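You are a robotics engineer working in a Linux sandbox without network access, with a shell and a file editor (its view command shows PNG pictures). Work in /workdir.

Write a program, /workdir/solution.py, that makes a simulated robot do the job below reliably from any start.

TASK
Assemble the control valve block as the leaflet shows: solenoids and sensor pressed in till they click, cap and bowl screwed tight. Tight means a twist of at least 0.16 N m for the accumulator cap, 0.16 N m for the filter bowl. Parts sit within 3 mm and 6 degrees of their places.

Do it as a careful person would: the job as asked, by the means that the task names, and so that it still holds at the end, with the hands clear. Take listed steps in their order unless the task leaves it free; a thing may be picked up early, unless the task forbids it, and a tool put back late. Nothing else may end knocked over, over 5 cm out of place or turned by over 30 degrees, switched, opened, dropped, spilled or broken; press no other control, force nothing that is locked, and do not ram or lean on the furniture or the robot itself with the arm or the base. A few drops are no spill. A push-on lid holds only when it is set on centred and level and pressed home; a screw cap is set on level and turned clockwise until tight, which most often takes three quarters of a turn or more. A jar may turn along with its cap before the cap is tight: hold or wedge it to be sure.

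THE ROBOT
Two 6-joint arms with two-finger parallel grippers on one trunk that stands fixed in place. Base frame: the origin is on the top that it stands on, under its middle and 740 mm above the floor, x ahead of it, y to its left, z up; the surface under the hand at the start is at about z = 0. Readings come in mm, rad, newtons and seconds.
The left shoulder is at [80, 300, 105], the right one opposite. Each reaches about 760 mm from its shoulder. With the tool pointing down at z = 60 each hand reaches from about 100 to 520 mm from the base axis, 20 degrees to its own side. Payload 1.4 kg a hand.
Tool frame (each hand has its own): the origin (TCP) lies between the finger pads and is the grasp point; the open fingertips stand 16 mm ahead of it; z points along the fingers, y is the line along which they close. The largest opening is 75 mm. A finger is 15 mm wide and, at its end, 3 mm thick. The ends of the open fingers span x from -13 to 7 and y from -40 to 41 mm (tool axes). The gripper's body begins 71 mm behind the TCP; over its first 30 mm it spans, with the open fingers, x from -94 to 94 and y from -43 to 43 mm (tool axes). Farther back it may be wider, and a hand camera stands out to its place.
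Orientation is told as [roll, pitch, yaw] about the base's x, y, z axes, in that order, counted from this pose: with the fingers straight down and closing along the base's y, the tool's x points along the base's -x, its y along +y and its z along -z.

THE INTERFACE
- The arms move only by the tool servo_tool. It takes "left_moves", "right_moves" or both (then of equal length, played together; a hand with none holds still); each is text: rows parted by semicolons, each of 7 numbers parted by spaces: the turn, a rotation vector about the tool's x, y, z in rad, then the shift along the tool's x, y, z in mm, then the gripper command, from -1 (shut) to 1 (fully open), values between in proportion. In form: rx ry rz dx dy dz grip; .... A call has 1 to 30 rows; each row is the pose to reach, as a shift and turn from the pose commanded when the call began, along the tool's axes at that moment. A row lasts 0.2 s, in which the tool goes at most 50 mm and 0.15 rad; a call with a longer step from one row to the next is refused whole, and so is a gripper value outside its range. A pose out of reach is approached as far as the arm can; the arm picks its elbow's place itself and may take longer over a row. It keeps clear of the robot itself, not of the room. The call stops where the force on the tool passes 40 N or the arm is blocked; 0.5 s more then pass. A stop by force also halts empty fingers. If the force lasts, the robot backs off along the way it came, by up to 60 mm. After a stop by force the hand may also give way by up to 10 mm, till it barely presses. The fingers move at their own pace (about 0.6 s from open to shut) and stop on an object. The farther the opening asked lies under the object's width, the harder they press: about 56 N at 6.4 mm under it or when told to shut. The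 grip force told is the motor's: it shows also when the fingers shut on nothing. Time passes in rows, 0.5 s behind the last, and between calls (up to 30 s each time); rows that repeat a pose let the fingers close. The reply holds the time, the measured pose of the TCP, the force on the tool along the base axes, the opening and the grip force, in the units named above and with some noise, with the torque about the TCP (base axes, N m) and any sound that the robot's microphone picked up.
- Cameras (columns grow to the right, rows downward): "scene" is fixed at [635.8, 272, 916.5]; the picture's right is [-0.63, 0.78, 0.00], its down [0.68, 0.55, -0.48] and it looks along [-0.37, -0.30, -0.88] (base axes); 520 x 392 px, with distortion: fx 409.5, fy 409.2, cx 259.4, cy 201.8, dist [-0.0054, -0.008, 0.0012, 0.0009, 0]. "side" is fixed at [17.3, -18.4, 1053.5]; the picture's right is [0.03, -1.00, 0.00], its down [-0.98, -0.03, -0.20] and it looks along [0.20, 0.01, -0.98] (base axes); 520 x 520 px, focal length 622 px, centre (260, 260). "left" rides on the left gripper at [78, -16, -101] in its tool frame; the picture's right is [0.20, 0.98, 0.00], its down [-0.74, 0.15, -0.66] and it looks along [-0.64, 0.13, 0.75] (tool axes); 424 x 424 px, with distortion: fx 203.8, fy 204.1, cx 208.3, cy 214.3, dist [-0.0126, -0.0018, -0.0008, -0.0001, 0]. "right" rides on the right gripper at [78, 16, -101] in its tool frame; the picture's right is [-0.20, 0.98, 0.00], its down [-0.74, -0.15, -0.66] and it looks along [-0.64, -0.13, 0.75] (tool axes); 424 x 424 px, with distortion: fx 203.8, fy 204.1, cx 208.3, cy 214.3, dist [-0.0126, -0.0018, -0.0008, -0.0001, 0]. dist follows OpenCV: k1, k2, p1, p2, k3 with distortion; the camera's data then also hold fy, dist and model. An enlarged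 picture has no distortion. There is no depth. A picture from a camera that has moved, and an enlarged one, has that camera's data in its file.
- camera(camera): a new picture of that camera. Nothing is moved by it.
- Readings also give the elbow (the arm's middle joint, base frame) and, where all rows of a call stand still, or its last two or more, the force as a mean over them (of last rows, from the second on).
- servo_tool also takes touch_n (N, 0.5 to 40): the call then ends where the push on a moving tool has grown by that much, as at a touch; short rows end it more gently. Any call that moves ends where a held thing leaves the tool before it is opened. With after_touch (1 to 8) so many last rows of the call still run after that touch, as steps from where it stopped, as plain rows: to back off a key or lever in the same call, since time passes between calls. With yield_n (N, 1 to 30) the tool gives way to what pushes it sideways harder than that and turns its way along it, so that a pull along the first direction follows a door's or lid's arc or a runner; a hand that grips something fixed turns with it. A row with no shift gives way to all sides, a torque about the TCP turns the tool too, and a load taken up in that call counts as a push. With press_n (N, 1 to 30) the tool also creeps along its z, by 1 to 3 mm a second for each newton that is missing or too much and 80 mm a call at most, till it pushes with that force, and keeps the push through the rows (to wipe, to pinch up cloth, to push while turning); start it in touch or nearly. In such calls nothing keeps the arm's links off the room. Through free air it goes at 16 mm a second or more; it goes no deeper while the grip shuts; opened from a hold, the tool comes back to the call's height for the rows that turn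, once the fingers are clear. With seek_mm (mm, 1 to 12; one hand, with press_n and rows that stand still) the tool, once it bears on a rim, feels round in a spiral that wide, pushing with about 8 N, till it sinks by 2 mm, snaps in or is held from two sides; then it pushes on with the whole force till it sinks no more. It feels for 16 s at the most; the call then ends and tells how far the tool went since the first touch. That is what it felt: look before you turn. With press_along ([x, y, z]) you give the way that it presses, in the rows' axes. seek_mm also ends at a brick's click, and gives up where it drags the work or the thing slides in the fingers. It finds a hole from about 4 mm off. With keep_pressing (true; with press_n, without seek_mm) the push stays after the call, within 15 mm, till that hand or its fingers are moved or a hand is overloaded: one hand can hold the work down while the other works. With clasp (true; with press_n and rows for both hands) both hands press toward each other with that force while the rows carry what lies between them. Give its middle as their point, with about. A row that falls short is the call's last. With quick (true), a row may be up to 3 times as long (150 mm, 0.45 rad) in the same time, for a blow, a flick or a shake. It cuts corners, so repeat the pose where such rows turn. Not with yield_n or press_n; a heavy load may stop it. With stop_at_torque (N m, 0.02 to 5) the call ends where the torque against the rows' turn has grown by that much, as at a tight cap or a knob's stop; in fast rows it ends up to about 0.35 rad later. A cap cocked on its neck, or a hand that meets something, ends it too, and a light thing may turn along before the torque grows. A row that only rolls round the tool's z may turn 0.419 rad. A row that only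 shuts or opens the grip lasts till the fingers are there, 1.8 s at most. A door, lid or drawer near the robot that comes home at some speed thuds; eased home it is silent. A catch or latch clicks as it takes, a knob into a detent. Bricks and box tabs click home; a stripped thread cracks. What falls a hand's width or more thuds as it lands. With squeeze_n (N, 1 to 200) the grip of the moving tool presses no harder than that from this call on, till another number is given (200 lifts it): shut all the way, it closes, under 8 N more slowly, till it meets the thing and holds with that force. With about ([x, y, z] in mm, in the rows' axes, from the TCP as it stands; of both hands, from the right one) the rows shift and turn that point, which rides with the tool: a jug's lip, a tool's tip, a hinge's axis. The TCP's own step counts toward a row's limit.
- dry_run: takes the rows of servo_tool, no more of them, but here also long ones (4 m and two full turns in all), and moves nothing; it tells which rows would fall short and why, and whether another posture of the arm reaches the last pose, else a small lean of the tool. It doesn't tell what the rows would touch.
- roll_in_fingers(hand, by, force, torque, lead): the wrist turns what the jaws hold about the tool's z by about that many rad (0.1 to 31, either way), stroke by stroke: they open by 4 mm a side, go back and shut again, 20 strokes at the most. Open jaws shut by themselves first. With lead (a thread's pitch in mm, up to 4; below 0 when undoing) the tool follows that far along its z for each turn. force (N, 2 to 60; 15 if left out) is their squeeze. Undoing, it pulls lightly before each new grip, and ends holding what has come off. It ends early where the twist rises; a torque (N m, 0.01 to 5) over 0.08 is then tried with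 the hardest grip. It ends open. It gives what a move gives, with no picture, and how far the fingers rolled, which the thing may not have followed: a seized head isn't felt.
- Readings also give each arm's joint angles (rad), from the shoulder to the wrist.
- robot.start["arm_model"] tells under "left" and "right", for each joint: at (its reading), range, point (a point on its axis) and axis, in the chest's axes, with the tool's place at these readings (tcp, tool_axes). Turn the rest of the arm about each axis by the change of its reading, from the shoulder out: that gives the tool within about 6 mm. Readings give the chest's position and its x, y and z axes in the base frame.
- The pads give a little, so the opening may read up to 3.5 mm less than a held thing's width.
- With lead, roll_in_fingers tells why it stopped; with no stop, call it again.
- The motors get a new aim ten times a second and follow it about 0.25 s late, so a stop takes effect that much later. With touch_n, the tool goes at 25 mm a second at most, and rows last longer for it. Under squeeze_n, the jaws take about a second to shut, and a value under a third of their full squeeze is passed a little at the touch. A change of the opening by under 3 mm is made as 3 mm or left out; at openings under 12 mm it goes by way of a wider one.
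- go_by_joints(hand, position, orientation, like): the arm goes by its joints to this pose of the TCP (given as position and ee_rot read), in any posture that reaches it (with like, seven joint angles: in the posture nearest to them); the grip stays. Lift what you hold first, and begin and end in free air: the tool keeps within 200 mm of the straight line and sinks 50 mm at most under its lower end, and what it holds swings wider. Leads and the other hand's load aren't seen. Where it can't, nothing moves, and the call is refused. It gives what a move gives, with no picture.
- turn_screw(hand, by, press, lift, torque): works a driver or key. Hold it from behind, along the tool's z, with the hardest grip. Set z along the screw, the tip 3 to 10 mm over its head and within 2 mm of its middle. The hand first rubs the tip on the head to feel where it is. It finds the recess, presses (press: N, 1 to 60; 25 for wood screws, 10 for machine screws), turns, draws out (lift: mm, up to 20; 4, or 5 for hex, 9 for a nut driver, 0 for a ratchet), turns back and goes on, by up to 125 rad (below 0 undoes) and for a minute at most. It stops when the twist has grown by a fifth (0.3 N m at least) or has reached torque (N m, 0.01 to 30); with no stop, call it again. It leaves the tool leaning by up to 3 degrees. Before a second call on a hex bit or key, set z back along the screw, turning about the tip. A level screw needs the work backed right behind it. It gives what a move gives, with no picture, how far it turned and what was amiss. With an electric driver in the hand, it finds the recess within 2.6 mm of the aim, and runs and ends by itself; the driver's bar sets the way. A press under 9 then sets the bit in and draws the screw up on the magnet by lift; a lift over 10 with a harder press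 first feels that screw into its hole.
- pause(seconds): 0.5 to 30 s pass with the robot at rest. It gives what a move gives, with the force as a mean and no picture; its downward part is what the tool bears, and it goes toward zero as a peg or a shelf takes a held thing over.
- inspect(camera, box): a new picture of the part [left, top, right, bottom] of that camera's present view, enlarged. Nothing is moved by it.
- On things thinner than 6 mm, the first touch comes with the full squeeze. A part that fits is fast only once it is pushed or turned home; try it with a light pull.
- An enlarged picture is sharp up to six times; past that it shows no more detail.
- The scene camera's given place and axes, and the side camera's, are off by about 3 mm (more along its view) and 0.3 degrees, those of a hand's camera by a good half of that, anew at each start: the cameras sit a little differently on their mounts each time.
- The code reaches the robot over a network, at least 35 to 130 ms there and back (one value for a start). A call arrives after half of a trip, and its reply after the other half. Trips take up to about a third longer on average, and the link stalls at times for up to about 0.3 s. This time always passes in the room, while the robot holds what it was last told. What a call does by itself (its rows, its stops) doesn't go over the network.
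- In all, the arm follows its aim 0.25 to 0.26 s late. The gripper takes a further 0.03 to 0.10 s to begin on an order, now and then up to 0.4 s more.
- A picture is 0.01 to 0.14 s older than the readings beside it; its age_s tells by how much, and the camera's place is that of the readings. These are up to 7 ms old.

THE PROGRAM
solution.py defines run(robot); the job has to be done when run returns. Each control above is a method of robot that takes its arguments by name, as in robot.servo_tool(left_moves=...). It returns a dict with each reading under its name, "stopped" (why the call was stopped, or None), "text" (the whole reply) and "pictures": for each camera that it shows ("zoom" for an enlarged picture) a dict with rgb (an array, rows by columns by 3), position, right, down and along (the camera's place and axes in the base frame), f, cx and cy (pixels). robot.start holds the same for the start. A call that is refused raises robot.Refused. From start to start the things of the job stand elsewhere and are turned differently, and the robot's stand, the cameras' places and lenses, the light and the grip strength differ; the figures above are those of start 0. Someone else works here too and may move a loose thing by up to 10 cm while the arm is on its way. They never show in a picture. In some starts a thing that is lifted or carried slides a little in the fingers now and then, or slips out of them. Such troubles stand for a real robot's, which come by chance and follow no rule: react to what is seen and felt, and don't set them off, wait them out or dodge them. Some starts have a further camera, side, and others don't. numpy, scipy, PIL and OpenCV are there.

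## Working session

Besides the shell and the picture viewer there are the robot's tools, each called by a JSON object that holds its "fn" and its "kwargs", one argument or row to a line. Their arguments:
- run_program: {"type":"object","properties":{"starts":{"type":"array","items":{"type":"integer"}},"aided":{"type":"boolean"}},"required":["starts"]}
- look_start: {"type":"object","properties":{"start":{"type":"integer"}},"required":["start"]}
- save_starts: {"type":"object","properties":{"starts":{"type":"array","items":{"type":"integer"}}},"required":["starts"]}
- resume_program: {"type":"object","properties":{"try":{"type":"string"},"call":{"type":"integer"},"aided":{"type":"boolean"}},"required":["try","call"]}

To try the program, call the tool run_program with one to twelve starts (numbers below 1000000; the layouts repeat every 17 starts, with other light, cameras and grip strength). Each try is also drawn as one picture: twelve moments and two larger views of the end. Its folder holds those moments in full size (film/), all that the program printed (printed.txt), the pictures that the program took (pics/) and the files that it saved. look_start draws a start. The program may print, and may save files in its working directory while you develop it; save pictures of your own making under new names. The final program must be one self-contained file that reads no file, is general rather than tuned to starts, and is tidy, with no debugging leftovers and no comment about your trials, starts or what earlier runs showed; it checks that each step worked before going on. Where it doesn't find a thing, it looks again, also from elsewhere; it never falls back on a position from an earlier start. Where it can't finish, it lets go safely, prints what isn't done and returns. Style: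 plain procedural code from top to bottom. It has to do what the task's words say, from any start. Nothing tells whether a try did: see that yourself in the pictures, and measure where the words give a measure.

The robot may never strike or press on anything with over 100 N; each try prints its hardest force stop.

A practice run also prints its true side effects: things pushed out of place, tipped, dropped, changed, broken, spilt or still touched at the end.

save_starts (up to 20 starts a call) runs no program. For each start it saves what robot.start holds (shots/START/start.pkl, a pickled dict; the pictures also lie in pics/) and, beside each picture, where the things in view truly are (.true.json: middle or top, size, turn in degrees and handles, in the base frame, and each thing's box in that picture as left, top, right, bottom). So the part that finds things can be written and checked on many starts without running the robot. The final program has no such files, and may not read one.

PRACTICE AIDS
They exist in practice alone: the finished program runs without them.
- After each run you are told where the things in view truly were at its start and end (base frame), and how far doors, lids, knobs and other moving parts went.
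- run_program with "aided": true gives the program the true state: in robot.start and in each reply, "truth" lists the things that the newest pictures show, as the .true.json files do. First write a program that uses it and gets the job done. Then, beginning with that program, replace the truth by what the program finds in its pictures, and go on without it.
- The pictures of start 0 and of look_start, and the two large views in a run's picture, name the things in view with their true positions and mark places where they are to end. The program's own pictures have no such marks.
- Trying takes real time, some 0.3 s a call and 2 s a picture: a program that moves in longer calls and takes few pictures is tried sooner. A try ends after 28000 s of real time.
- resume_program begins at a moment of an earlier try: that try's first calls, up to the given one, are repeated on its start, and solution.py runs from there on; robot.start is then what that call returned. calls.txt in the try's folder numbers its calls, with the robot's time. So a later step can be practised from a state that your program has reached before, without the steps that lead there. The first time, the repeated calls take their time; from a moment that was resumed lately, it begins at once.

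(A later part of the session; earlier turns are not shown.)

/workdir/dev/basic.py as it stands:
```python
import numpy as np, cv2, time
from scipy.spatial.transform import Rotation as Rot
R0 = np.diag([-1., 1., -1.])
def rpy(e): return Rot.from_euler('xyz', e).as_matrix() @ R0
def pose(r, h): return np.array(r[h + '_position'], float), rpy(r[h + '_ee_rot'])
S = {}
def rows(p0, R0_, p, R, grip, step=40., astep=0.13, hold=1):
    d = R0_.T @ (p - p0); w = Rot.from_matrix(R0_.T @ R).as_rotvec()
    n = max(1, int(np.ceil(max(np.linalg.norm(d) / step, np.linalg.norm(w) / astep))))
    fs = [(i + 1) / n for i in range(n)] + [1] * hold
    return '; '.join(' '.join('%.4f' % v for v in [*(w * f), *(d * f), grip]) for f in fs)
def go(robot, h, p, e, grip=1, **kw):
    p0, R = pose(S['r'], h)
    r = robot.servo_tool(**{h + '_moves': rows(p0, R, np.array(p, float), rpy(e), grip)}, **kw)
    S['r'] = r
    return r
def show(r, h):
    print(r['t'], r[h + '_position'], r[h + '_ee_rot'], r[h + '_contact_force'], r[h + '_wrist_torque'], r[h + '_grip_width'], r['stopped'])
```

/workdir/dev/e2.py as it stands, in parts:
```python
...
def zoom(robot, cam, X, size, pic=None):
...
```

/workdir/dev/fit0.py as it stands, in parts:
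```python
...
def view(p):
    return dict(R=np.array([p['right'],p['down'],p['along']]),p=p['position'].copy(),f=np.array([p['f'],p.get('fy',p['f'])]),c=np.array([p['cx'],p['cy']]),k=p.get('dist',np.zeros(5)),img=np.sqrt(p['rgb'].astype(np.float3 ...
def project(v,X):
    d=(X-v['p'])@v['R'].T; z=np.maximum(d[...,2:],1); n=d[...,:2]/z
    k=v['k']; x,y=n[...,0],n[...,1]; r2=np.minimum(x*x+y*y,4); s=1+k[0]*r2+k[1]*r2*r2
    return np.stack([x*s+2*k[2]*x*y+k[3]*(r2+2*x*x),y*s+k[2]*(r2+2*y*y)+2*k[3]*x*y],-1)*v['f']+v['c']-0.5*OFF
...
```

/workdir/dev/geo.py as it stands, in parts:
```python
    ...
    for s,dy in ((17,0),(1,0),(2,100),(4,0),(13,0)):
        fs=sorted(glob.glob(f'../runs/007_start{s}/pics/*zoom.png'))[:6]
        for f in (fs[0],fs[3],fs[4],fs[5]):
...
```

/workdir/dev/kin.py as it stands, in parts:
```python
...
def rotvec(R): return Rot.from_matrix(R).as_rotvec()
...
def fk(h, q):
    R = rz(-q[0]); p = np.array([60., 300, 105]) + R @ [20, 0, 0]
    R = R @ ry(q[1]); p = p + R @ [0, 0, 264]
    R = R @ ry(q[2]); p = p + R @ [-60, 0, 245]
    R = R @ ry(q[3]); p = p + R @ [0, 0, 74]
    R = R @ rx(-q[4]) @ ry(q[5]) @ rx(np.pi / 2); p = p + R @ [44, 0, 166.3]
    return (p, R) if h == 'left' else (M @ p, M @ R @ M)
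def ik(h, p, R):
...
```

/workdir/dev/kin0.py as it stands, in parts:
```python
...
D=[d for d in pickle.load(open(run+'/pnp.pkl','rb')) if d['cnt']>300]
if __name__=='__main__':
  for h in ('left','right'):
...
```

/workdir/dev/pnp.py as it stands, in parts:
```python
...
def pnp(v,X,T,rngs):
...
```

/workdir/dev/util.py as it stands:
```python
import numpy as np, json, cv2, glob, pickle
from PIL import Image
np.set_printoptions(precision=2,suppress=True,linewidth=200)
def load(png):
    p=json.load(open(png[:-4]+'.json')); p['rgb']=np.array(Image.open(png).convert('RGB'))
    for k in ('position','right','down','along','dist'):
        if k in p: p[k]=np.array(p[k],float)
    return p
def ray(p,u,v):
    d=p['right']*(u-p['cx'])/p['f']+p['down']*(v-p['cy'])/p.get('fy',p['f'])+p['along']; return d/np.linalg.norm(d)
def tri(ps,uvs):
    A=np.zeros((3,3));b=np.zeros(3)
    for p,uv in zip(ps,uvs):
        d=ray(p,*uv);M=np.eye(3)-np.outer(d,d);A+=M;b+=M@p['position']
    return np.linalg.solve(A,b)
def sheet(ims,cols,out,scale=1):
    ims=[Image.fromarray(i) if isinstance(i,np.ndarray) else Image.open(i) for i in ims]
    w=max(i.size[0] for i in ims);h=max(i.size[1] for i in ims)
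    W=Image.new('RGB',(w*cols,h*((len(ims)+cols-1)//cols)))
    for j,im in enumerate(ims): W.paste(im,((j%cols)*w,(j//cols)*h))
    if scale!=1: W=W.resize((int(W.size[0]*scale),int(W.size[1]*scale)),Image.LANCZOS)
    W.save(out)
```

```bash
cd /workdir/dev; python3 - <<'EOF'
from util import *
np.set_printoptions(precision=1,suppress=True,linewidth=200,formatter={'float':'{:6.1f}'.format})
D=pickle.load(open('../runs/008_start17/dead.pkl','rb'))
pc=None
for h,tag,qc,q,t in D:
    print(h[0],tag[:5].ljust(5),'dcmd',(qc-pc)*1e3 if pc is not None else '','lag',(qc-q)*1e3); pc=qc
fs=sorted(glob.glob('../runs/008_start17/pics/*zoom.png'))
fl=sorted(glob.glob('../runs/008_start17/pics/*left.png'))[-6:]
sheet(fs+fl,4,'/tmp/a.png')
EOF
```

```text
l gbj   dcmd  lag [   2.7   -4.8    3.0    3.2    7.2    1.7]
l big   dcmd [ 399.8  513.7 -630.8  117.1    0.0  199.8] lag [  -0.5    3.3   -0.2    0.9   -0.4   -0.5]
l pause dcmd [   0.0    0.0    0.0    0.0    0.0    0.0] lag [  -1.7    2.9   -0.0    1.1   -0.4   -1.7]
l pause dcmd [   0.0    0.0    0.0    0.0    0.0    0.0] lag [  -1.7    2.9   -0.0    1.1   -0.4   -1.7]
l stair dcmd [   3.0    3.0    3.0    6.0    6.0    6.0] lag [  -1.0    4.0   -2.0   -0.9   -1.8   -3.0]
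l stair dcmd [   3.0    3.0    3.0    6.0    6.0    6.0] lag [  -0.5    6.5   -6.5    5.1   -1.8   -1.5]
l stair dcmd [   3.0    3.0    3.0    6.0    6.0    6.0] lag [   0.2    5.1   -8.1    6.5   -1.1    4.3]
l stair dcmd [   3.0    3.0    3.0    6.0    6.0    6.0] lag [   0.3    8.0   -8.4    8.6   -2.0    1.4]
l stair dcmd [   3.0    3.0    3.0    6.0    6.0    6.0] lag [   2.1    5.4   -8.2    7.0   -0.5    0.2]
l stair dcmd [  -3.0   -3.0   -3.0   -6.0   -6.0   -6.0] lag [   0.1    2.9   -6.8    3.4    0.2    2.2]
l stair dcmd [  -3.0   -3.0   -3.0   -6.0   -6.0   -6.0] lag [   0.6   -4.1    8.2   -9.7    0.3   -3.3]
l stair dcmd [  -3.0   -3.0   -3.0   -6.0   -6.0   -6.0] lag [  -1.5   -4.2    2.4   -6.0   -0.1   -4.4]
l stair dcmd [  -3.0   -3.0   -3.0   -6.0   -6.0   -6.0] lag [  -4.5   -3.9   -3.3   -0.7   -0.8    0.5]
l stair dcmd [  -3.0   -3.0   -3.0   -6.0   -6.0   -6.0] lag [  -0.5   -5.8    7.2   -3.3    0.2   -0.5]
l stair dcmd [  -3.0   -3.0   -3.0   -6.0   -6.0   -6.0] lag [  -0.6   -5.3    1.1   -3.0    0.5   -1.6]
l stair dcmd [  -3.0   -3.0   -3.0   -6.0   -6.0   -6.0] lag [  -0.4   -1.1   -8.5    6.0    2.1    2.6]
l stair dcmd [  -3.0   -3.0   -3.0   -6.0   -6.0   -6.0] lag [  -2.3   -3.1    2.2   -3.2    0.0   -4.3]
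l stair dcmd [  -3.0   -3.0   -3.0   -6.0   -6.0   -6.0] lag [  -4.8   -1.9   -4.3    1.9   -6.8   -2.7]
l stair dcmd [  -3.0   -3.0   -3.0   -6.0   -6.0   -6.0] lag [  -3.1    0.9   -6.5    2.3   -1.8   -6.0]
l rand  dcmd [  17.5   12.4   27.8   33.1   13.9   48.1] lag [   2.5    3.2    6.5   -0.5   -0.4    0.1]
l rand  dcmd [  23.6   21.6  -26.9  -41.1   -2.6  -16.0] lag [   1.3    3.3   -0.2   -6.0   -1.1   -3.7]
l rand  dcmd [ -72.6  -23.3  -10.8   16.0    2.4  -17.9] lag [   1.8  -13.0   10.3   -2.8    0.3   -2.4]
l rand  dcmd [  54.7   25.2   22.3   63.0   -3.6   33.4] lag [   1.1    2.8    1.1   -0.9   -2.9    3.7]
l rand  dcmd [   9.8  -19.0  -12.3  -68.6    6.2   -6.6] lag [   6.1   -3.1   -9.2    4.9    3.4    1.0]
l rand  dcmd [ -38.3   -6.1   11.7   43.9   20.2    6.8] lag [  -1.5   -7.8    3.4    0.5    1.0    1.5]
l rand  dcmd [   7.1    1.6   18.9   28.6  -44.2   57.9] lag [   3.3   -0.3    0.7   -1.4    1.5    3.3]
l rand  dcmd [  40.0   18.2  -10.4  -54.2   81.5   22.3] lag [   2.8    4.2    2.1    1.0    3.8    3.7]
l rand  dcmd [   9.1   10.7    1.9  -26.8  -43.9  -65.2] lag [   3.6    1.8    2.1   -9.0   -1.8   -3.6]
l rand  dcmd [ -61.8  -18.4    1.4   57.1  -35.4  -65.9] lag [  -0.9   -2.4   -5.0    2.4   -1.0   -4.2]
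l rand  dcmd [  17.0  -31.3   26.2  -35.8   45.4   20.2] lag [   2.6   -1.8   -2.1   -0.0    4.9    3.4]
l rand  dcmd [  40.4   49.8  -22.1  -51.2   -8.3   47.1] lag [   1.4    9.4   -4.0   -0.7   -3.0    2.0]
l rand  dcmd [ -11.6  -38.8   23.8   26.5  -21.4   12.6] lag [  -0.9   -5.6   -1.8    2.1   -0.2    2.8]
l rand  dcmd [ -19.1   52.4  -32.7   20.6    8.5 -101.3] lag [  -1.0    5.3   -6.9    1.2    2.2   -2.5]
l dithe dcmd [  -1.0  -40.0   -3.8   19.0   11.3   54.6] lag [  -1.6   -3.1    2.6   -5.0   -4.4   -1.6]
l dithe dcmd [   0.0    0.0    0.0    0.0    0.0    0.0] lag [  -1.5    1.3   -4.1    0.6   -1.8   -3.5]
l dithe dcmd [   0.0    0.0    0.0    0.0    0.0    0.0] lag [   0.9   -0.6    0.1   -4.6   -0.5    0.9]
r gbj   dcmd [-399.8 -513.7  630.8 -117.1    0.0 -199.8] lag [  -0.3   -5.3    4.8    0.1    5.0   -6.3]
r big   dcmd [ 207.1  218.8 -191.5  -27.3    0.0    7.1] lag [  -0.3    7.6   -6.9   -2.4   -3.2   -2.3]
r pause dcmd [   0.0    0.0    0.0    0.0    0.0    0.0] lag [   0.1    6.9   -7.3   -1.5   -2.2   -1.9]
r pause dcmd [   0.0    0.0    0.0    0.0    0.0    0.0] lag [   0.0    6.4   -6.5   -1.7   -2.2   -2.0]
r stair dcmd [   3.0    3.0    3.0    6.0    6.0    6.0] lag [   2.2    7.9   -6.8    4.1    3.4    3.2]
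r stair dcmd [   3.0    3.0    3.0    6.0    6.0    6.0] lag [   1.0    6.6   -3.8    5.0    1.7    5.0]
r stair dcmd [   3.0    3.0    3.0    6.0    6.0    6.0] lag [   0.2    7.2   -3.0    6.9   -0.6   -1.8]
r stair dcmd [   3.0    3.0    3.0    6.0    6.0    6.0] lag [   3.5    5.6   -2.2    3.8    5.3    5.5]
r stair dcmd [   3.0    3.0    3.0    6.0    6.0    6.0] lag [   2.4    6.8   -3.1    7.7    4.1    6.4]
r stair dcmd [  -3.0   -3.0   -3.0   -6.0   -6.0   -6.0] lag [   1.3    1.3   -2.6   -1.2   -1.1    1.2]
r stair dcmd [  -3.0   -3.0   -3.0   -6.0   -6.0   -6.0] lag [  -0.3   -1.8   -1.3   -1.9    1.1    4.7]
r stair dcmd [  -3.0   -3.0   -3.0   -6.0   -6.0   -6.0] lag [  -1.4   -4.7   -3.7    0.6   -6.3   -1.5]
r stair dcmd [  -3.0   -3.0   -3.0   -6.0   -6.0   -6.0] lag [  -2.5   -6.2    0.5   -2.6   -4.5   -5.5]
r stair dcmd [  -3.0   -3.0   -3.0   -6.0   -6.0   -6.0] lag [  -1.9   -8.3   -0.4   -3.2   -1.0    0.1]
r stair dcmd [  -3.0   -3.0   -3.0   -6.0   -6.0   -6.0] lag [  -2.4   -7.5   -2.4   -1.9   -8.0   -4.4]
r stair dcmd [  -3.0   -3.0   -3.0   -6.0   -6.0   -6.0] lag [  -2.2   -3.6   -6.2    1.1   -3.6   -8.2]
r stair dcmd [  -3.0   -3.0   -3.0   -6.0   -6.0   -6.0] lag [   1.1   -1.8   -3.7    0.0   -1.0   -4.9]
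r stair dcmd [  -3.0   -3.0   -3.0   -6.0   -6.0   -6.0] lag [  -2.9   -3.3   -3.4   -0.8   -7.6   -1.0]
r stair dcmd [  -3.0   -3.0   -3.0   -6.0   -6.0   -6.0] lag [  -3.0   -5.1   -1.8   -4.6   -3.8   -8.1]
r rand  dcmd [  11.7   -6.5   32.5   -8.4    8.6   61.1] lag [   3.1   -2.3    2.1   -1.5    1.9    4.4]
r rand  dcmd [ -41.7   29.2  -29.1   41.7   19.1  -20.9] lag [  -4.1    6.7   -7.8    7.2    2.2   -5.0]
r rand  dcmd [  58.9  -22.9   40.1   18.5   27.6   48.1] lag [   5.8   -3.6    0.1    4.1    7.1    9.1]
r rand  dcmd [   1.9   32.0  -26.9  -64.6  -29.4  -96.7] lag [   2.7    2.9   -2.3   -2.1   -1.4   -4.5]
r rand  dcmd [ -44.2  -11.7  -12.9   11.9  -27.2   51.9] lag [   0.1   -6.8   -2.1    2.6   -0.0    2.0]
r rand  dcmd [  35.6   21.3   11.1   62.1   73.4   44.1] lag [   1.2    5.3   -1.3    1.6    2.4    5.5]
r rand  dcmd [ -54.5   -1.9    7.1  -18.5  -30.9  -38.4] lag [  -2.3    1.1    3.5   -3.7   -3.5   -3.9]
r rand  dcmd [  53.7  -31.8  -44.8  -16.0  -35.2   34.9] lag [   2.4   -3.0   -5.7    3.4    1.4    5.0]
r rand  dcmd [ -12.2    8.8   21.0  -12.1   23.8 -128.3] lag [  -0.5   -3.7   12.6   -6.9    4.7   -3.1]
r rand  dcmd [  11.8   -3.8   -6.7  -56.6   15.7   59.4] lag [   1.1   -5.3    2.2   -7.0    3.2    2.8]
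r rand  dcmd [ -16.6   -2.6   60.0   70.5  -12.8  -59.5] lag [  -2.9   -1.0   -2.7    2.6    1.7    1.3]
r rand  dcmd [  43.5   23.1  -15.0    2.9   24.9   92.9] lag [  -2.0    7.7   -9.5    2.7   -0.3    2.6]
r rand  dcmd [ -20.7  -21.4  -50.8   29.4  -85.5  -30.5] lag [  -2.7   -7.2   -1.9   -1.8   -2.7   -1.8]
r rand  dcmd [ -16.4  -17.8   41.7  -36.9   44.9   38.0] lag [  -0.1   -3.6    1.3   -1.5    6.6    4.0]
r dithe dcmd [   4.1   20.9  -12.3    6.0   13.1  -26.0] lag [   1.4   -3.0    1.0   -2.0   -0.3   -0.6]
r dithe dcmd [   0.0    0.0    0.0    0.0    0.0    0.0] lag [   1.3   -0.1   -0.1   -2.9   -0.2    0.3]
r dithe dcmd [   0.0    0.0    0.0    0.0    0.0    0.0] lag [   1.7   -0.9   -1.2    2.1    0.0   -3.3]
```

View /tmp/a.png

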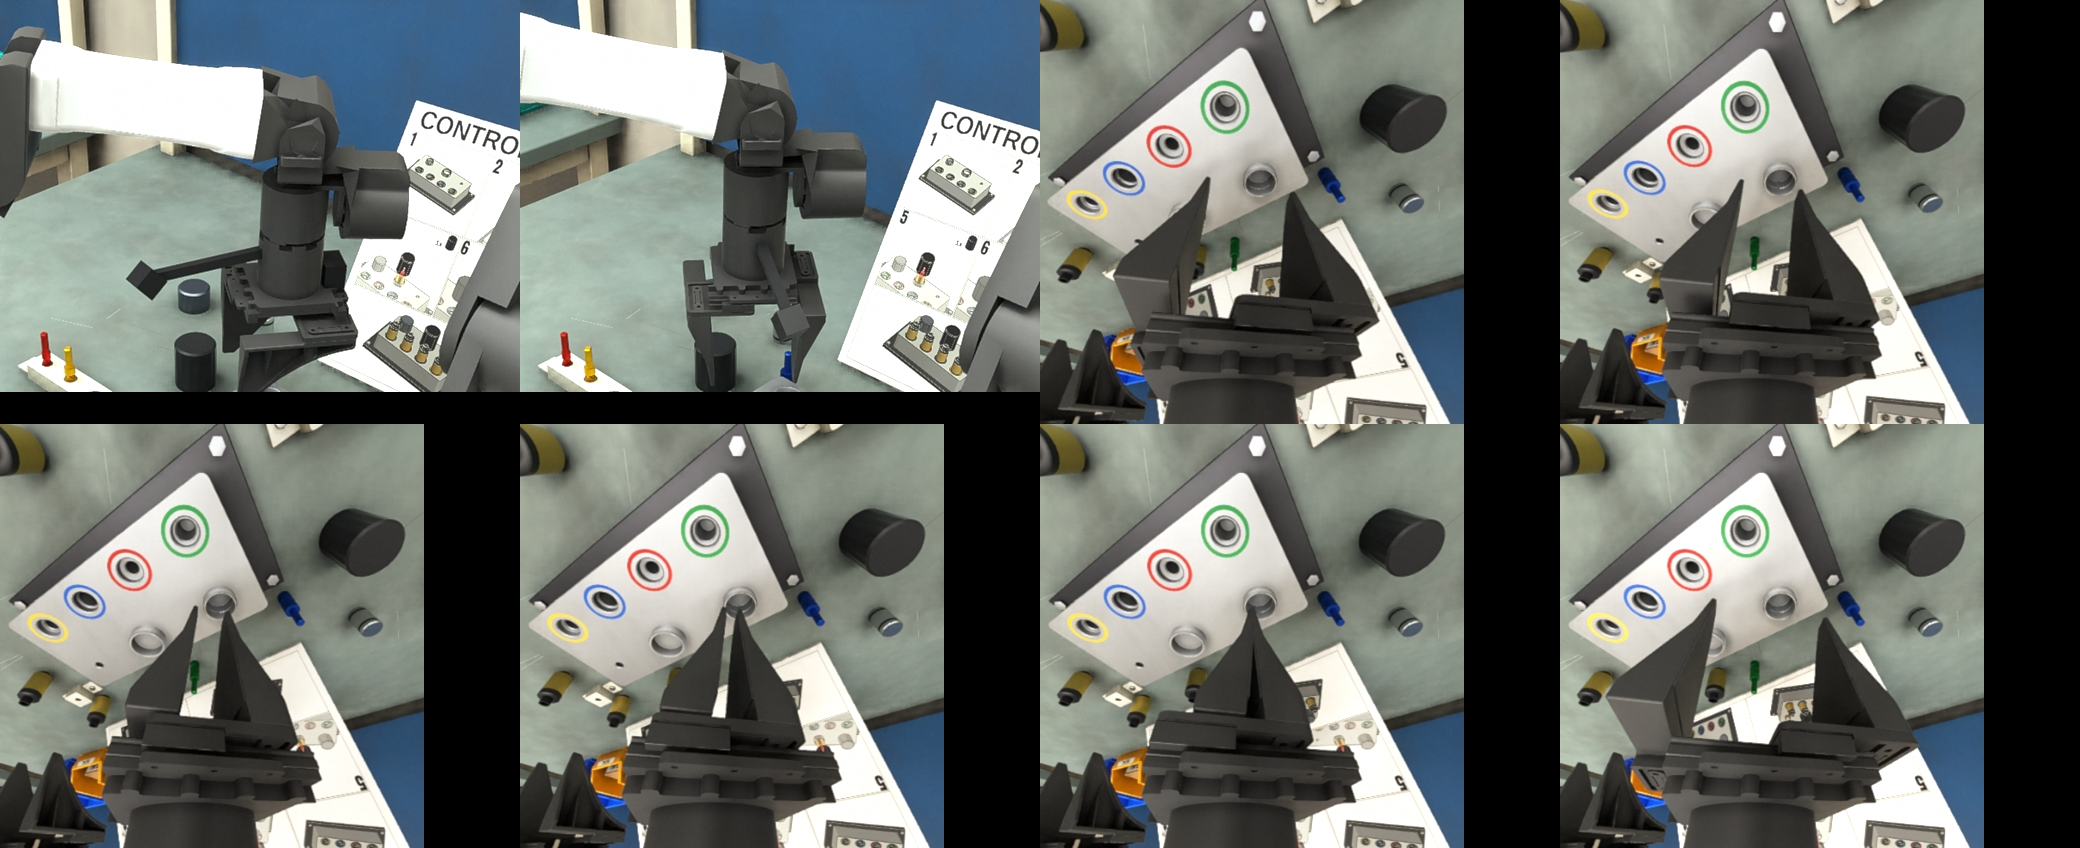

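```bash
cd /workdir/dev; python3 - <<'EOF'
from util import *
from kin import *
np.set_printoptions(precision=1,suppress=True,linewidth=200,formatter={'float':'{:5.1f}'.format})
D=pickle.load(open('../runs/008_start17/dead.pkl','rb'))
pc=None;out={'left':[],'right':[]}
for h,tag,qc,q,t in D:
    c,Rc=fk(h,qc);p,R=fk(h,q)
    out[h].append(f"{tag[:3]} d{c-pc if pc is not None else c*0} e{p-c} {np.degrees(rotvec(R@Rc.T))} t{t:.1f}"); pc=c
for a,b in zip(out['left'],out['right']): print(a,'|',b)
EOF
python3 pnp.py ../runs/008_start17 0 > /dev/null; python3 - <<'EOF'
import sys; sys.path.insert(0,'/workdir/dev')
from util import *
from kin import *
from scipy.optimize import least_squares
np.set_printoptions(precision=1,suppress=True,linewidth=200,formatter={'float':'{:5.1f}'.format})
D=pickle.load(open('/workdir/runs/008_start17/pnp.pkl','rb'))
for h in ('left',):
    E=[d for d in D if d['h']==h and d['cnt']>300]
    pq=None
    for d in E:
        Q=d['tR'].T@d['cR']; pt=d['tp']+Q@(d['p']-d['cp']); q=ik(h,d['p'],d['R']); qt=ik(h,pt,Q@d['R'])
        print(h[0],d['cnt'],'dq',(q-pq)*1e3 if pq is not None else '', 'true-read',(qt-q)*1e3, pt-d['p']); pq=q
EOF
```

```text
gbj d[  0.0   0.0   0.0] e[  1.3  -1.0  -0.7] [ -0.4   0.1   0.1] t1.1 | gbj d[-20.0 -220.0  20.0] e[  0.7   1.6  -0.3] [  0.3   0.1  -0.3] t65.0
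big d[ 20.0 -180.0 -20.0] e[  0.0  -0.2   1.1] [ -0.1  -0.2  -0.0] t2.8 | big d[ 20.0  80.0 -20.0] e[ -1.7  -1.6   0.9] [ -0.2  -0.0  -0.1] t66.2
pau d[  0.0   0.0   0.0] e[ -0.3  -0.6   1.0] [ -0.1  -0.2   0.0] t4.5 | pau d[  0.0   0.0   0.0] e[ -1.6  -1.5   0.6] [ -0.2   0.0  -0.1] t68.0
pau d[  0.0   0.0   0.0] e[ -0.3  -0.6   1.0] [ -0.1  -0.2   0.0] t7.1 | pau d[  0.0   0.0   0.0] e[ -1.5  -1.4   0.6] [ -0.2   0.0  -0.1] t70.5
sta d[ -1.7   1.2  -1.5] e[ -0.6   0.3   1.1] [  0.0  -0.1   0.1] t8.0 | sta d[ -1.9  -1.1  -1.2] e[ -0.4  -0.6   0.7] [  0.3  -0.1   0.1] t71.5
sta d[ -1.7   1.2  -1.4] e[ -0.1   0.1   0.8] [ -0.1  -0.3   0.1] t8.8 | sta d[ -1.9  -1.1  -1.2] e[  0.3  -0.1   0.9] [  0.3  -0.3   0.2] t72.3
sta d[ -1.7   1.2  -1.4] e[  0.2   0.4  -0.1] [ -0.1  -0.2  -0.2] t9.6 | sta d[ -1.8  -1.1  -1.1] e[  0.8   0.4   1.1] [  0.3  -0.5  -0.1] t73.1
sta d[ -1.7   1.2  -1.4] e[  0.6   0.1   0.7] [ -0.3  -0.4  -0.1] t10.4 | sta d[ -1.8  -1.1  -1.1] e[  0.5  -0.2   0.9] [  0.5  -0.1   0.1] t73.9
sta d[ -1.6   1.2  -1.3] e[  0.6   0.6  -0.1] [ -0.2  -0.2   0.1] t11.3 | sta d[ -1.8  -1.1  -1.1] e[  1.0   0.3   0.9] [  0.6  -0.4   0.2] t74.7
sta d[  1.6  -1.2   1.3] e[ -0.3   0.5  -0.5] [  0.0   0.0  -0.1] t12.2 | sta d[  1.8   1.1   1.1] e[ -0.4  -1.1  -0.1] [ -0.1   0.1  -0.0] t75.7
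sta d[  1.7  -1.2   1.4] e[ -0.4   0.4   0.7] [  0.2   0.2   0.2] t13.0 | sta d[  1.8   1.1   1.1] e[ -0.6  -0.4  -0.7] [ -0.1   0.3   0.3] t76.5
sta d[  1.7  -1.2   1.4] e[ -1.2   0.1  -0.7] [  0.3   0.3   0.2] t13.8 | sta d[  1.8   1.1   1.1] e[ -0.3  -0.9  -2.1] [ -0.6   0.2   0.0] t77.3
sta d[  1.7  -1.2   1.4] e[ -1.7  -0.5  -2.0] [  0.4   0.3  -0.3] t14.6 | sta d[  1.9   1.1   1.2] e[ -0.5  -0.0  -1.6] [ -0.5   0.2  -0.2] t78.1
sta d[  1.7  -1.2   1.5] e[  0.3  -0.7  -0.5] [  0.1   0.1  -0.0] t15.4 | sta d[  1.9   1.1   1.2] e[ -0.9  -0.1  -2.4] [ -0.4   0.5   0.1] t78.9
sta d[  1.7  -1.2   1.5] e[ -0.6   0.1  -1.6] [  0.3   0.3   0.1] t16.4 | sta d[  1.9   1.1   1.2] e[ -0.6  -0.9  -2.6] [ -0.8   0.3  -0.1] t79.8
sta d[  1.7  -1.2   1.5] e[ -0.5  -0.1  -2.4] [  0.1   0.2  -0.2] t17.2 | sta d[  1.9   1.0   1.3] e[ -1.3  -0.3  -2.4] [ -0.5   0.3  -0.3] t80.7
sta d[  1.7  -1.1   1.6] e[ -1.0  -0.5  -0.6] [  0.2   0.2   0.1] t18.0 | sta d[  1.9   1.0   1.3] e[ -0.5  -0.7  -1.3] [ -0.2   0.2  -0.3] t81.5
sta d[  1.7  -1.1   1.6] e[ -0.9  -0.3  -1.7] [  0.4  -0.1  -0.1] t18.8 | sta d[  1.9   1.0   1.4] e[ -0.6  -0.8  -1.7] [ -0.6   0.1   0.1] t82.3
sta d[  1.7  -1.1   1.6] e[ -1.4  -0.3  -1.2] [  0.2   0.1   0.2] t19.6 | sta d[  1.9   1.0   1.4] e[ -1.6  -0.3  -1.8] [ -0.5   0.4  -0.3] t83.1
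ran d[-14.0   5.1  -9.2] e[  1.6  -0.2   2.5] [ -0.4  -0.4   0.1] t20.6 | ran d[ -7.8   0.7  -5.4] e[  0.6  -0.6  -0.2] [  0.0   0.1   0.1] t84.0
ran d[  3.9 -17.2  -4.0] e[ -0.6   1.5   1.4] [  0.2   0.1   0.3] t21.9 | ran d[  7.4 -16.0  -0.9] e[ -1.2   1.5   0.0] [  0.3  -0.2  -0.1] t85.4
ran d[ 20.3  21.8  11.5] e[  1.5  -0.7  -2.5] [  0.2   0.2   0.2] t23.0 | ran d[-20.6   5.1  -0.5] e[  1.4  -0.2  -1.2] [  0.4   0.2   0.2] t86.5
ran d[-30.1  -2.3 -10.9] e[  0.8   0.7   1.2] [ -0.0  -0.2  -0.2] t24.9 | ran d[ 17.5  14.3  -6.9] e[ -0.4  -1.4   0.5] [ -0.1   0.0  -0.4] t88.0
ran d[ 10.9 -15.4   6.2] e[  0.9   1.7  -3.3] [  0.2   0.4   0.3] t25.9 | ran d[  4.3  -6.3   6.8] e[  0.2   0.0  -2.6] [ -0.2   0.3   0.1] t89.0
ran d[  4.1  21.5   1.4] e[  0.2  -1.1  -2.2] [  0.1   0.2  -0.2] t27.3 | ran d[-14.9  -9.1  -5.5] e[  0.1  -0.1   1.2] [  0.3  -0.2   0.2] t90.5
ran d[-16.1  -1.5  -2.4] e[  0.7   0.9   0.1] [ -0.0   0.1   0.0] t28.5 | ran d[  9.5  -9.8  -2.0] e[ -0.2   0.2   1.2] [ -0.1  -0.2  -0.1] t91.6
ran d[  8.5 -12.6  -7.9] e[  0.9  -0.1   1.9] [ -0.4  -0.1  -0.1] t30.0 | ran d[ -2.1  28.2  18.1] e[  0.1  -0.9  -2.3] [ -0.1   0.3   0.2] t93.6
ran d[ -2.3  -9.5  -5.2] e[  0.1   2.3   1.5] [  0.3   0.1   0.4] t30.9 | ran d[  6.7 -11.8  -7.7] e[  0.5   1.6   1.8] [  0.3   0.1  -0.1] t94.5
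ran d[  5.5  24.2   9.3] e[ -0.6   0.1  -2.0] [  0.3   0.2   0.2] t32.5 | ran d[ 10.0  11.9   1.2] e[ -0.9  -0.6  -1.1] [ -0.2   0.6   0.1] t95.6
ran d[  2.2  -1.9   3.9] e[ -0.1   0.5  -1.1] [ -0.0   0.4  -0.0] t33.6 | ran d[-22.2 -22.8  -9.8] e[ -0.6   0.9  -1.0] [  0.0   0.1   0.2] t96.9
ran d[ -2.2 -25.6 -15.6] e[  0.2   1.5   2.7] [ -0.1  -0.3  -0.0] t35.3 | ran d[ -5.5  12.6  -3.4] e[ -1.6  -0.7   0.2] [  0.0  -0.0   0.3] t98.2
ran d[ -7.2   8.6  10.5] e[ -0.1  -0.2  -2.5] [  0.2   0.2  -0.2] t36.2 | ran d[  0.2   8.1  17.9] e[ -0.9  -0.1  -2.4] [ -0.5   0.4   0.1] t99.2
ran d[ 10.7   7.8 -11.6] e[ -1.4   0.3   0.5] [ -0.1   0.1   0.1] t37.6 | ran d[  5.4  -9.7  -5.1] e[ -0.6   0.8  -0.7] [  0.2   0.4   0.2] t100.5
dit d[ -2.6   2.6  16.2] e[ -0.4   0.5  -0.4] [  0.4   0.0  -0.0] t41.7 | dit d[  2.6  -0.6  -3.3] e[  0.1  -0.5  -0.6] [ -0.1   0.2  -0.1] t104.6
dit d[  0.0   0.0   0.0] e[ -0.8   0.2  -0.4] [  0.2   0.0   0.1] t45.9 | dit d[  0.0   0.0   0.0] e[ -0.3  -0.8   0.1] [ -0.1   0.1  -0.1] t108.8
dit d[  0.0   0.0   0.0] e[ -0.4   1.1  -0.0] [  0.2   0.2  -0.0] t50.0 | dit d[  0.0   0.0   0.0] e[  0.4  -0.2  -0.6] [  0.0  -0.0  -0.3] t112.9
l 481 dq  true-read [ 12.1  30.1 -63.8  60.3  25.0 -33.0] [ -0.4   1.9   4.8]
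l 483 dq [  1.2   0.4  -0.2  -0.2   0.0   1.2] true-read [  9.9  30.1 -64.9  60.1  23.5 -33.5] [  0.2   2.1   5.0]
l 485 dq [ 11.3  12.5  23.1  24.1  30.1  28.1] true-read [  7.1  28.5 -62.2  58.2  23.6 -33.5] [  1.2   2.7   5.4]
l 476 dq [-12.4  -3.7 -30.3 -19.7 -30.8 -29.3] true-read [ 11.9  30.6 -66.4  61.8  25.2 -33.3] [ -0.2   1.9   5.1]
l 485 dq [-12.4 -21.7  -1.3 -35.6 -28.0 -24.5] true-read [ 12.8  20.2 -49.2  51.9  26.8 -32.5] [ -1.3   2.6   4.6]
l 503 dq [ 11.9  10.0  14.7  35.9  12.6  42.0] true-read [  9.1  27.8 -62.3  58.4  27.3 -31.9] [  0.8   2.8   5.2]
l 487 dq [ 24.8  21.5 -20.1 -35.6  -2.0 -12.3] true-read [  6.6  28.6 -63.4  61.4  25.1 -34.3] [  0.9   3.6   4.9]
l 495 dq [-73.1  -7.0 -21.4  12.8   1.0 -19.1] true-read [ 11.3  26.3 -58.9  57.4  25.1 -32.9] [ -0.8   2.4   4.6]
l 484 dq [ 55.4   9.4  31.6  61.1  -0.4  27.3] true-read [  9.0  33.5 -71.8  63.2  24.4 -33.3] [  1.1   1.9   5.4]
l 476 dq [  4.9 -13.1  -2.0 -74.5  -0.1  -3.9] true-read [  8.3  31.3 -67.4  63.8  24.8 -33.2] [  0.5   2.9   4.9]
l 482 dq [-30.7  -1.3  -0.9  48.2  22.6   6.3] true-read [ 12.5  26.6 -60.3  55.8  24.5 -33.3] [ -0.4   1.5   5.2]
l 490 dq [  2.4  -6.0  21.5  30.5 -44.8  56.1] true-read [  9.9  26.8 -61.6  55.5  27.8 -31.4] [  1.0   2.3   5.3]
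l 504 dq [ 40.5  13.8 -11.9 -56.6  79.3  21.9] true-read [  8.2  27.7 -61.7  58.5  23.7 -33.5] [  0.5   2.7   5.3]
l 489 dq [  8.3  13.1   1.9 -16.9 -38.3 -57.9] true-read [ 10.6  19.5 -50.7  52.3  32.7 -30.4] [  0.5   3.5   5.5]
l 470 dq [-57.3 -14.2   8.6  45.7 -36.2 -65.3] true-read [ 12.7  29.8 -66.1  59.0  26.4 -32.6] [  0.3   1.2   5.3]
l 471 dq [ 13.5 -31.8  23.2 -33.3  39.5  12.5] true-read [  7.8  25.9 -58.2  57.1  24.5 -33.3] [  0.7   3.1   5.2]
l 487 dq [ 41.6  38.6 -20.2 -50.5  -0.4  48.5] true-read [  7.5  29.3 -64.5  63.8  25.3 -34.3] [  0.6   3.4   5.1]
l 496 dq [ -9.3 -23.8  21.6  23.7 -24.2  11.8] true-read [ 13.1  29.0 -61.9  61.2  27.4 -33.6] [ -0.7   2.2   4.7]
l 492 dq [-19.0  41.5 -27.6  21.5   6.2 -96.0] true-read [ 11.8  27.0 -62.0  58.8  25.4 -33.0] [ -0.1   1.7   5.5]
l 463 dq [ -0.4 -31.6 -13.3  25.2  17.9  53.6] true-read [  9.4  30.2 -65.3  61.9  24.1 -33.7] [  0.2   2.5   5.2]
l 471 dq [ -0.1  -4.5   6.7  -5.6  -2.7   1.9] true-read [  9.6  29.7 -65.1  60.7  24.3 -33.7] [  0.4   2.3   5.3]
l 467 dq [ -2.4   1.9  -4.2   5.1  -1.3  -4.5] true-read [  9.5  27.4 -61.4  58.0  24.4 -32.8] [  0.3   2.4   5.2]
l 495 dq [  0.2  -1.0   6.0  -9.8   1.5   0.2] true-read [ 10.5  27.8 -61.6  58.3  25.4 -32.7] [  0.1   2.2   5.1]
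l 494 dq [  0.9   0.7  -6.8   8.1  -0.2   0.9] true-read [ 10.0  23.3 -54.5  53.0  26.6 -32.9] [  0.3   2.7   5.0]
l 509 dq [ -0.2  -0.5   1.2  -0.7   0.0  -0.2] true-read [ 10.6  22.8 -54.0  52.4  26.7 -32.7] [  0.2   2.5   5.1]
l 516 dq [ -0.9  -0.2   0.3  -0.2  -1.0   1.1] true-read [ 11.6  23.3 -55.5  53.6  27.9 -31.8] [  0.0   2.4   5.3]
l 516 dq [  1.3   0.2  -0.4   0.2   1.0  -0.7] true-read [  9.2  24.5 -56.2  54.2  25.0 -33.4] [  0.4   2.7   5.0]
l 479 dq [ -0.3  -0.0   0.0  -0.0   0.0  -0.3] true-read [  9.0  29.2 -63.5  59.6  23.8 -33.8] [  0.4   2.5   5.1]
```

```bash
cd /workdir/dev; cat > prof.py <<'EOF'
from fit0 import *
import sys
order=['green','red','blue','yellow','piston','cartridge','solenoid','cap','bowl','sensor']
def views(kind):
    out=[]
    for s in (17,1,2,4,13):
        L=pickle.load(open(f'../runs/007_start{s}/log.pkl','rb')); t=[t for t in L[0][3]['truth'] if kind in t['name']][0]
        f=sorted(glob.glob(f'../runs/007_start{s}/pics/*zoom.png'))[6+order.index(kind)]
        v=view(load(f)); v['p']-=[t['centre'][0],t['centre'][1],t['foot_top_z'][0]]; out.append(v)
    return out
def upright(v,H,S=9):
    a=-v['p']+[0,0,H/2]; D=np.linalg.norm(a); a/=D; r=np.cross(a,[0,0,1]); r/=np.linalg.norm(r); u=np.cross(r,a)
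    x,y=np.meshgrid((np.arange(56*S)/S-28),(38-np.arange(76*S)/S))
    P=np.array([0,0,H/2])+x[...,None]*r+y[...,None]*u
    uv=project(v,P).astype(np.float32)
    return cv2.remap(v['rgb'],uv[...,0],uv[...,1],cv2.INTER_CUBIC),np.degrees(np.arcsin(-a[2]))
if __name__=='__main__':
    ims=[]
    for k,H,i in (('green',56,4),('blue',56,1),('piston',34,0),('cartridge',45,0),('solenoid',53,0),('sensor',44,0),('cap',28,4),('solenoid',53,1)):
        im,el=upright(views(k)[i],H); print(k,'el %.1f cos*9=%.3f sin*9=%.3f'%(el,9*np.cos(np.radians(el)),9*np.sin(np.radians(el))))
        im=(255*(im/255.)**.6).astype(np.uint8); ims.append(im)
    sheet(ims,4,'/tmp/a.png')
EOF
python3 prof.py
```

```text
green el 39.0 cos*9=6.993 sin*9=5.665
blue el 56.8 cos*9=4.923 sin*9=7.534
piston el 33.4 cos*9=7.513 sin*9=4.955
cartridge el 42.5 cos*9=6.639 sin*9=6.077
solenoid el 45.2 cos*9=6.340 sin*9=6.388
sensor el 46.6 cos*9=6.186 sin*9=6.537
cap el 40.3 cos*9=6.864 sin*9=5.821
solenoid el 58.6 cos*9=4.694 sin*9=7.679
```

View /tmp/a.png

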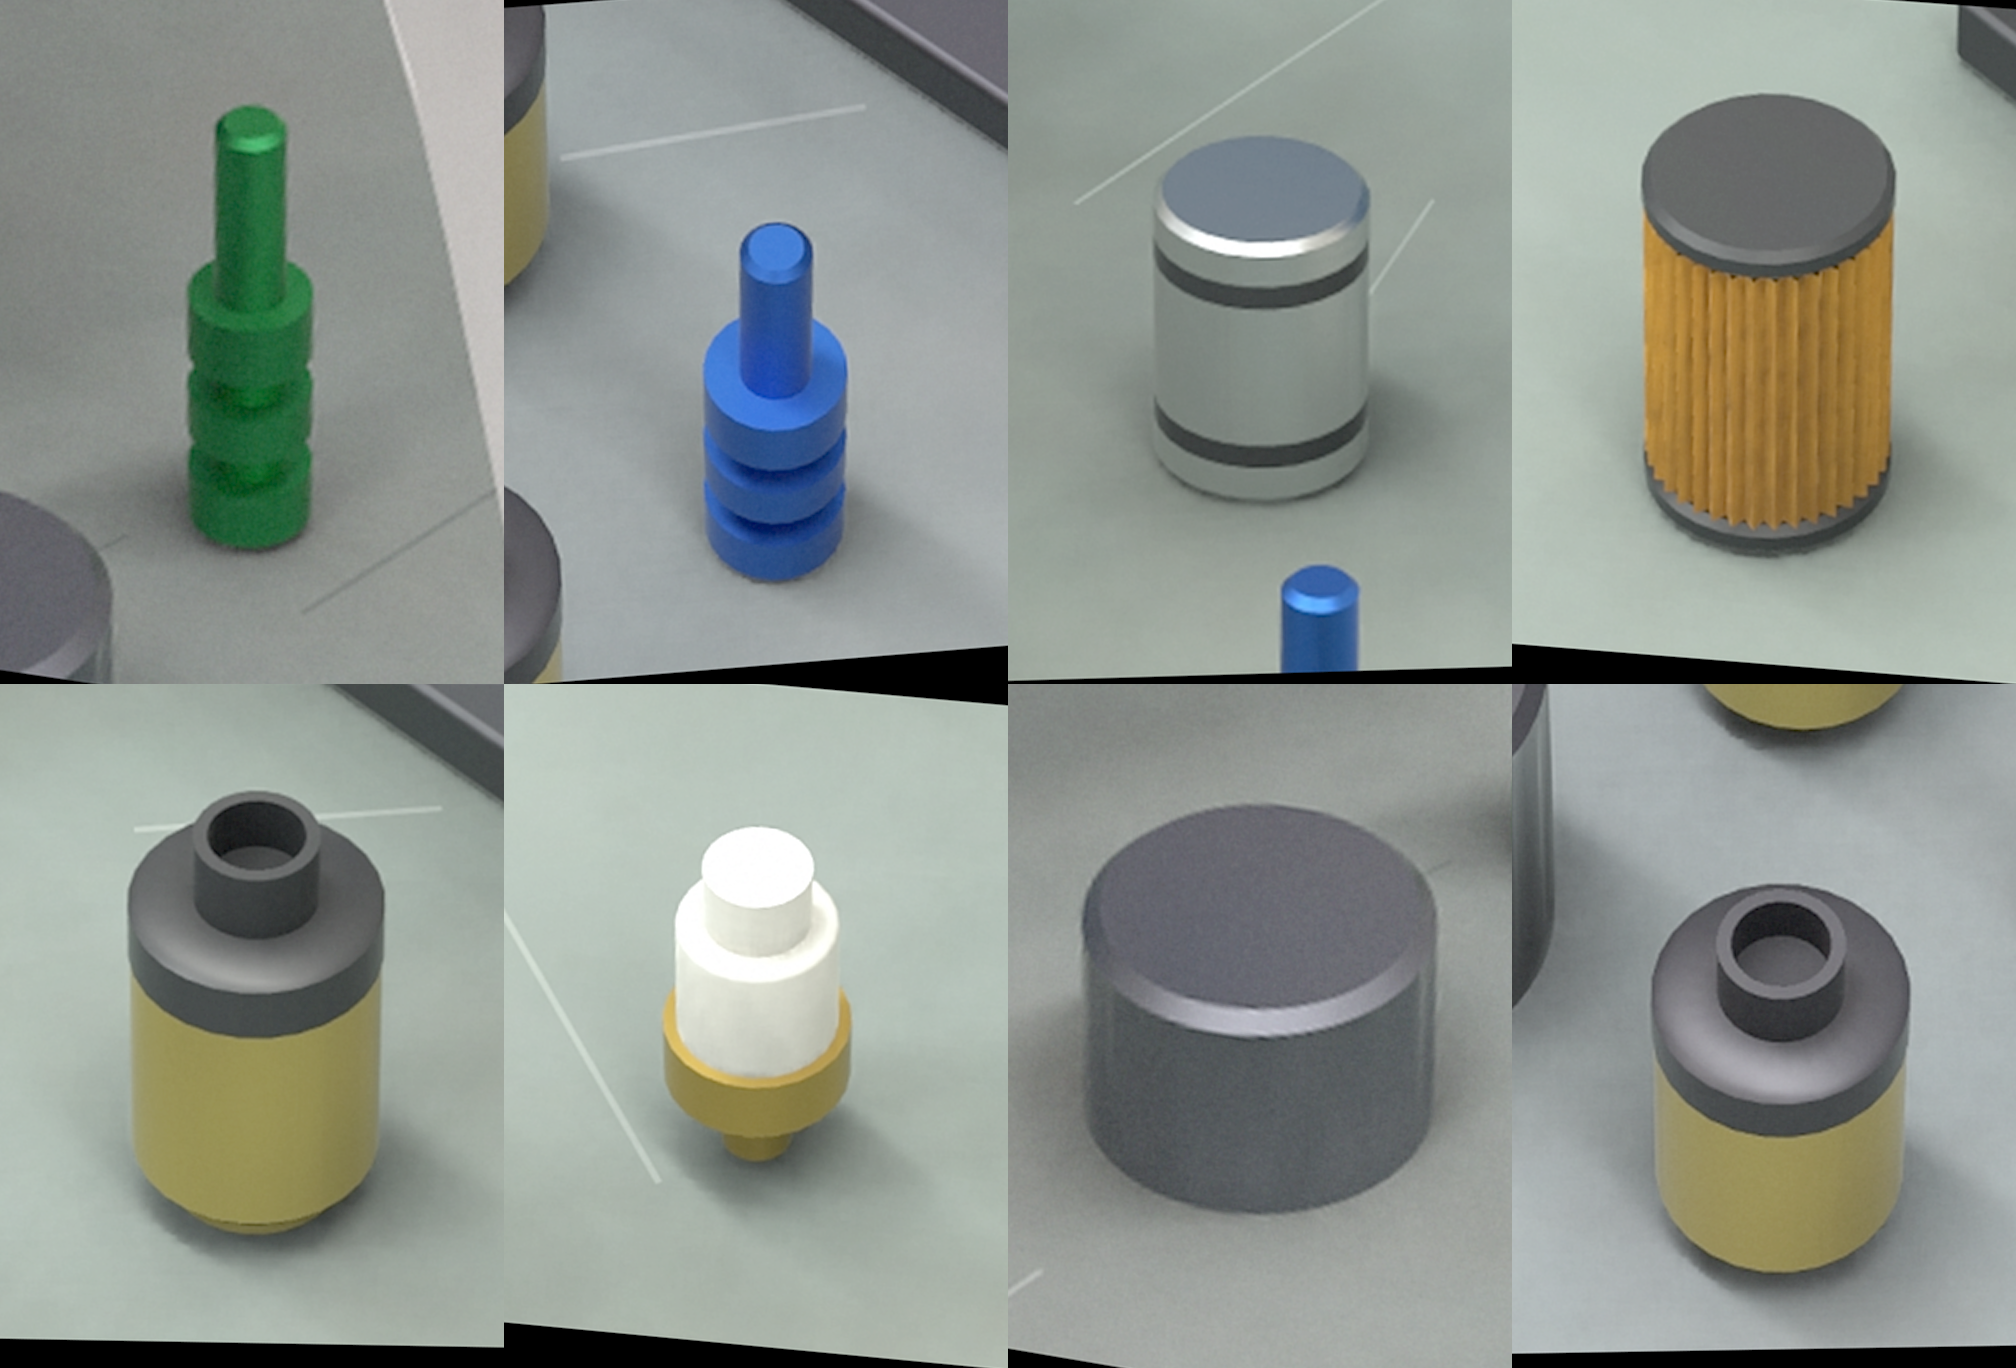

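```bash
cd /workdir/dev; python3 - <<'EOF'
from util import *
fl=sorted(glob.glob('../runs/008_start17/pics/*left.png'))[-6:]
ims=[]
for f in (fl[5],fl[2]):
    im=np.array(Image.open(f).convert('RGB'))[160:380,20:380]
    im=(255*(im/255.)**.55).astype(np.uint8)
    ims.append(cv2.resize(im,None,fx=3,fy=3,interpolation=cv2.INTER_CUBIC))
sheet(ims,1,'/tmp/a.png')
EOF
```

```text
(no output)
```

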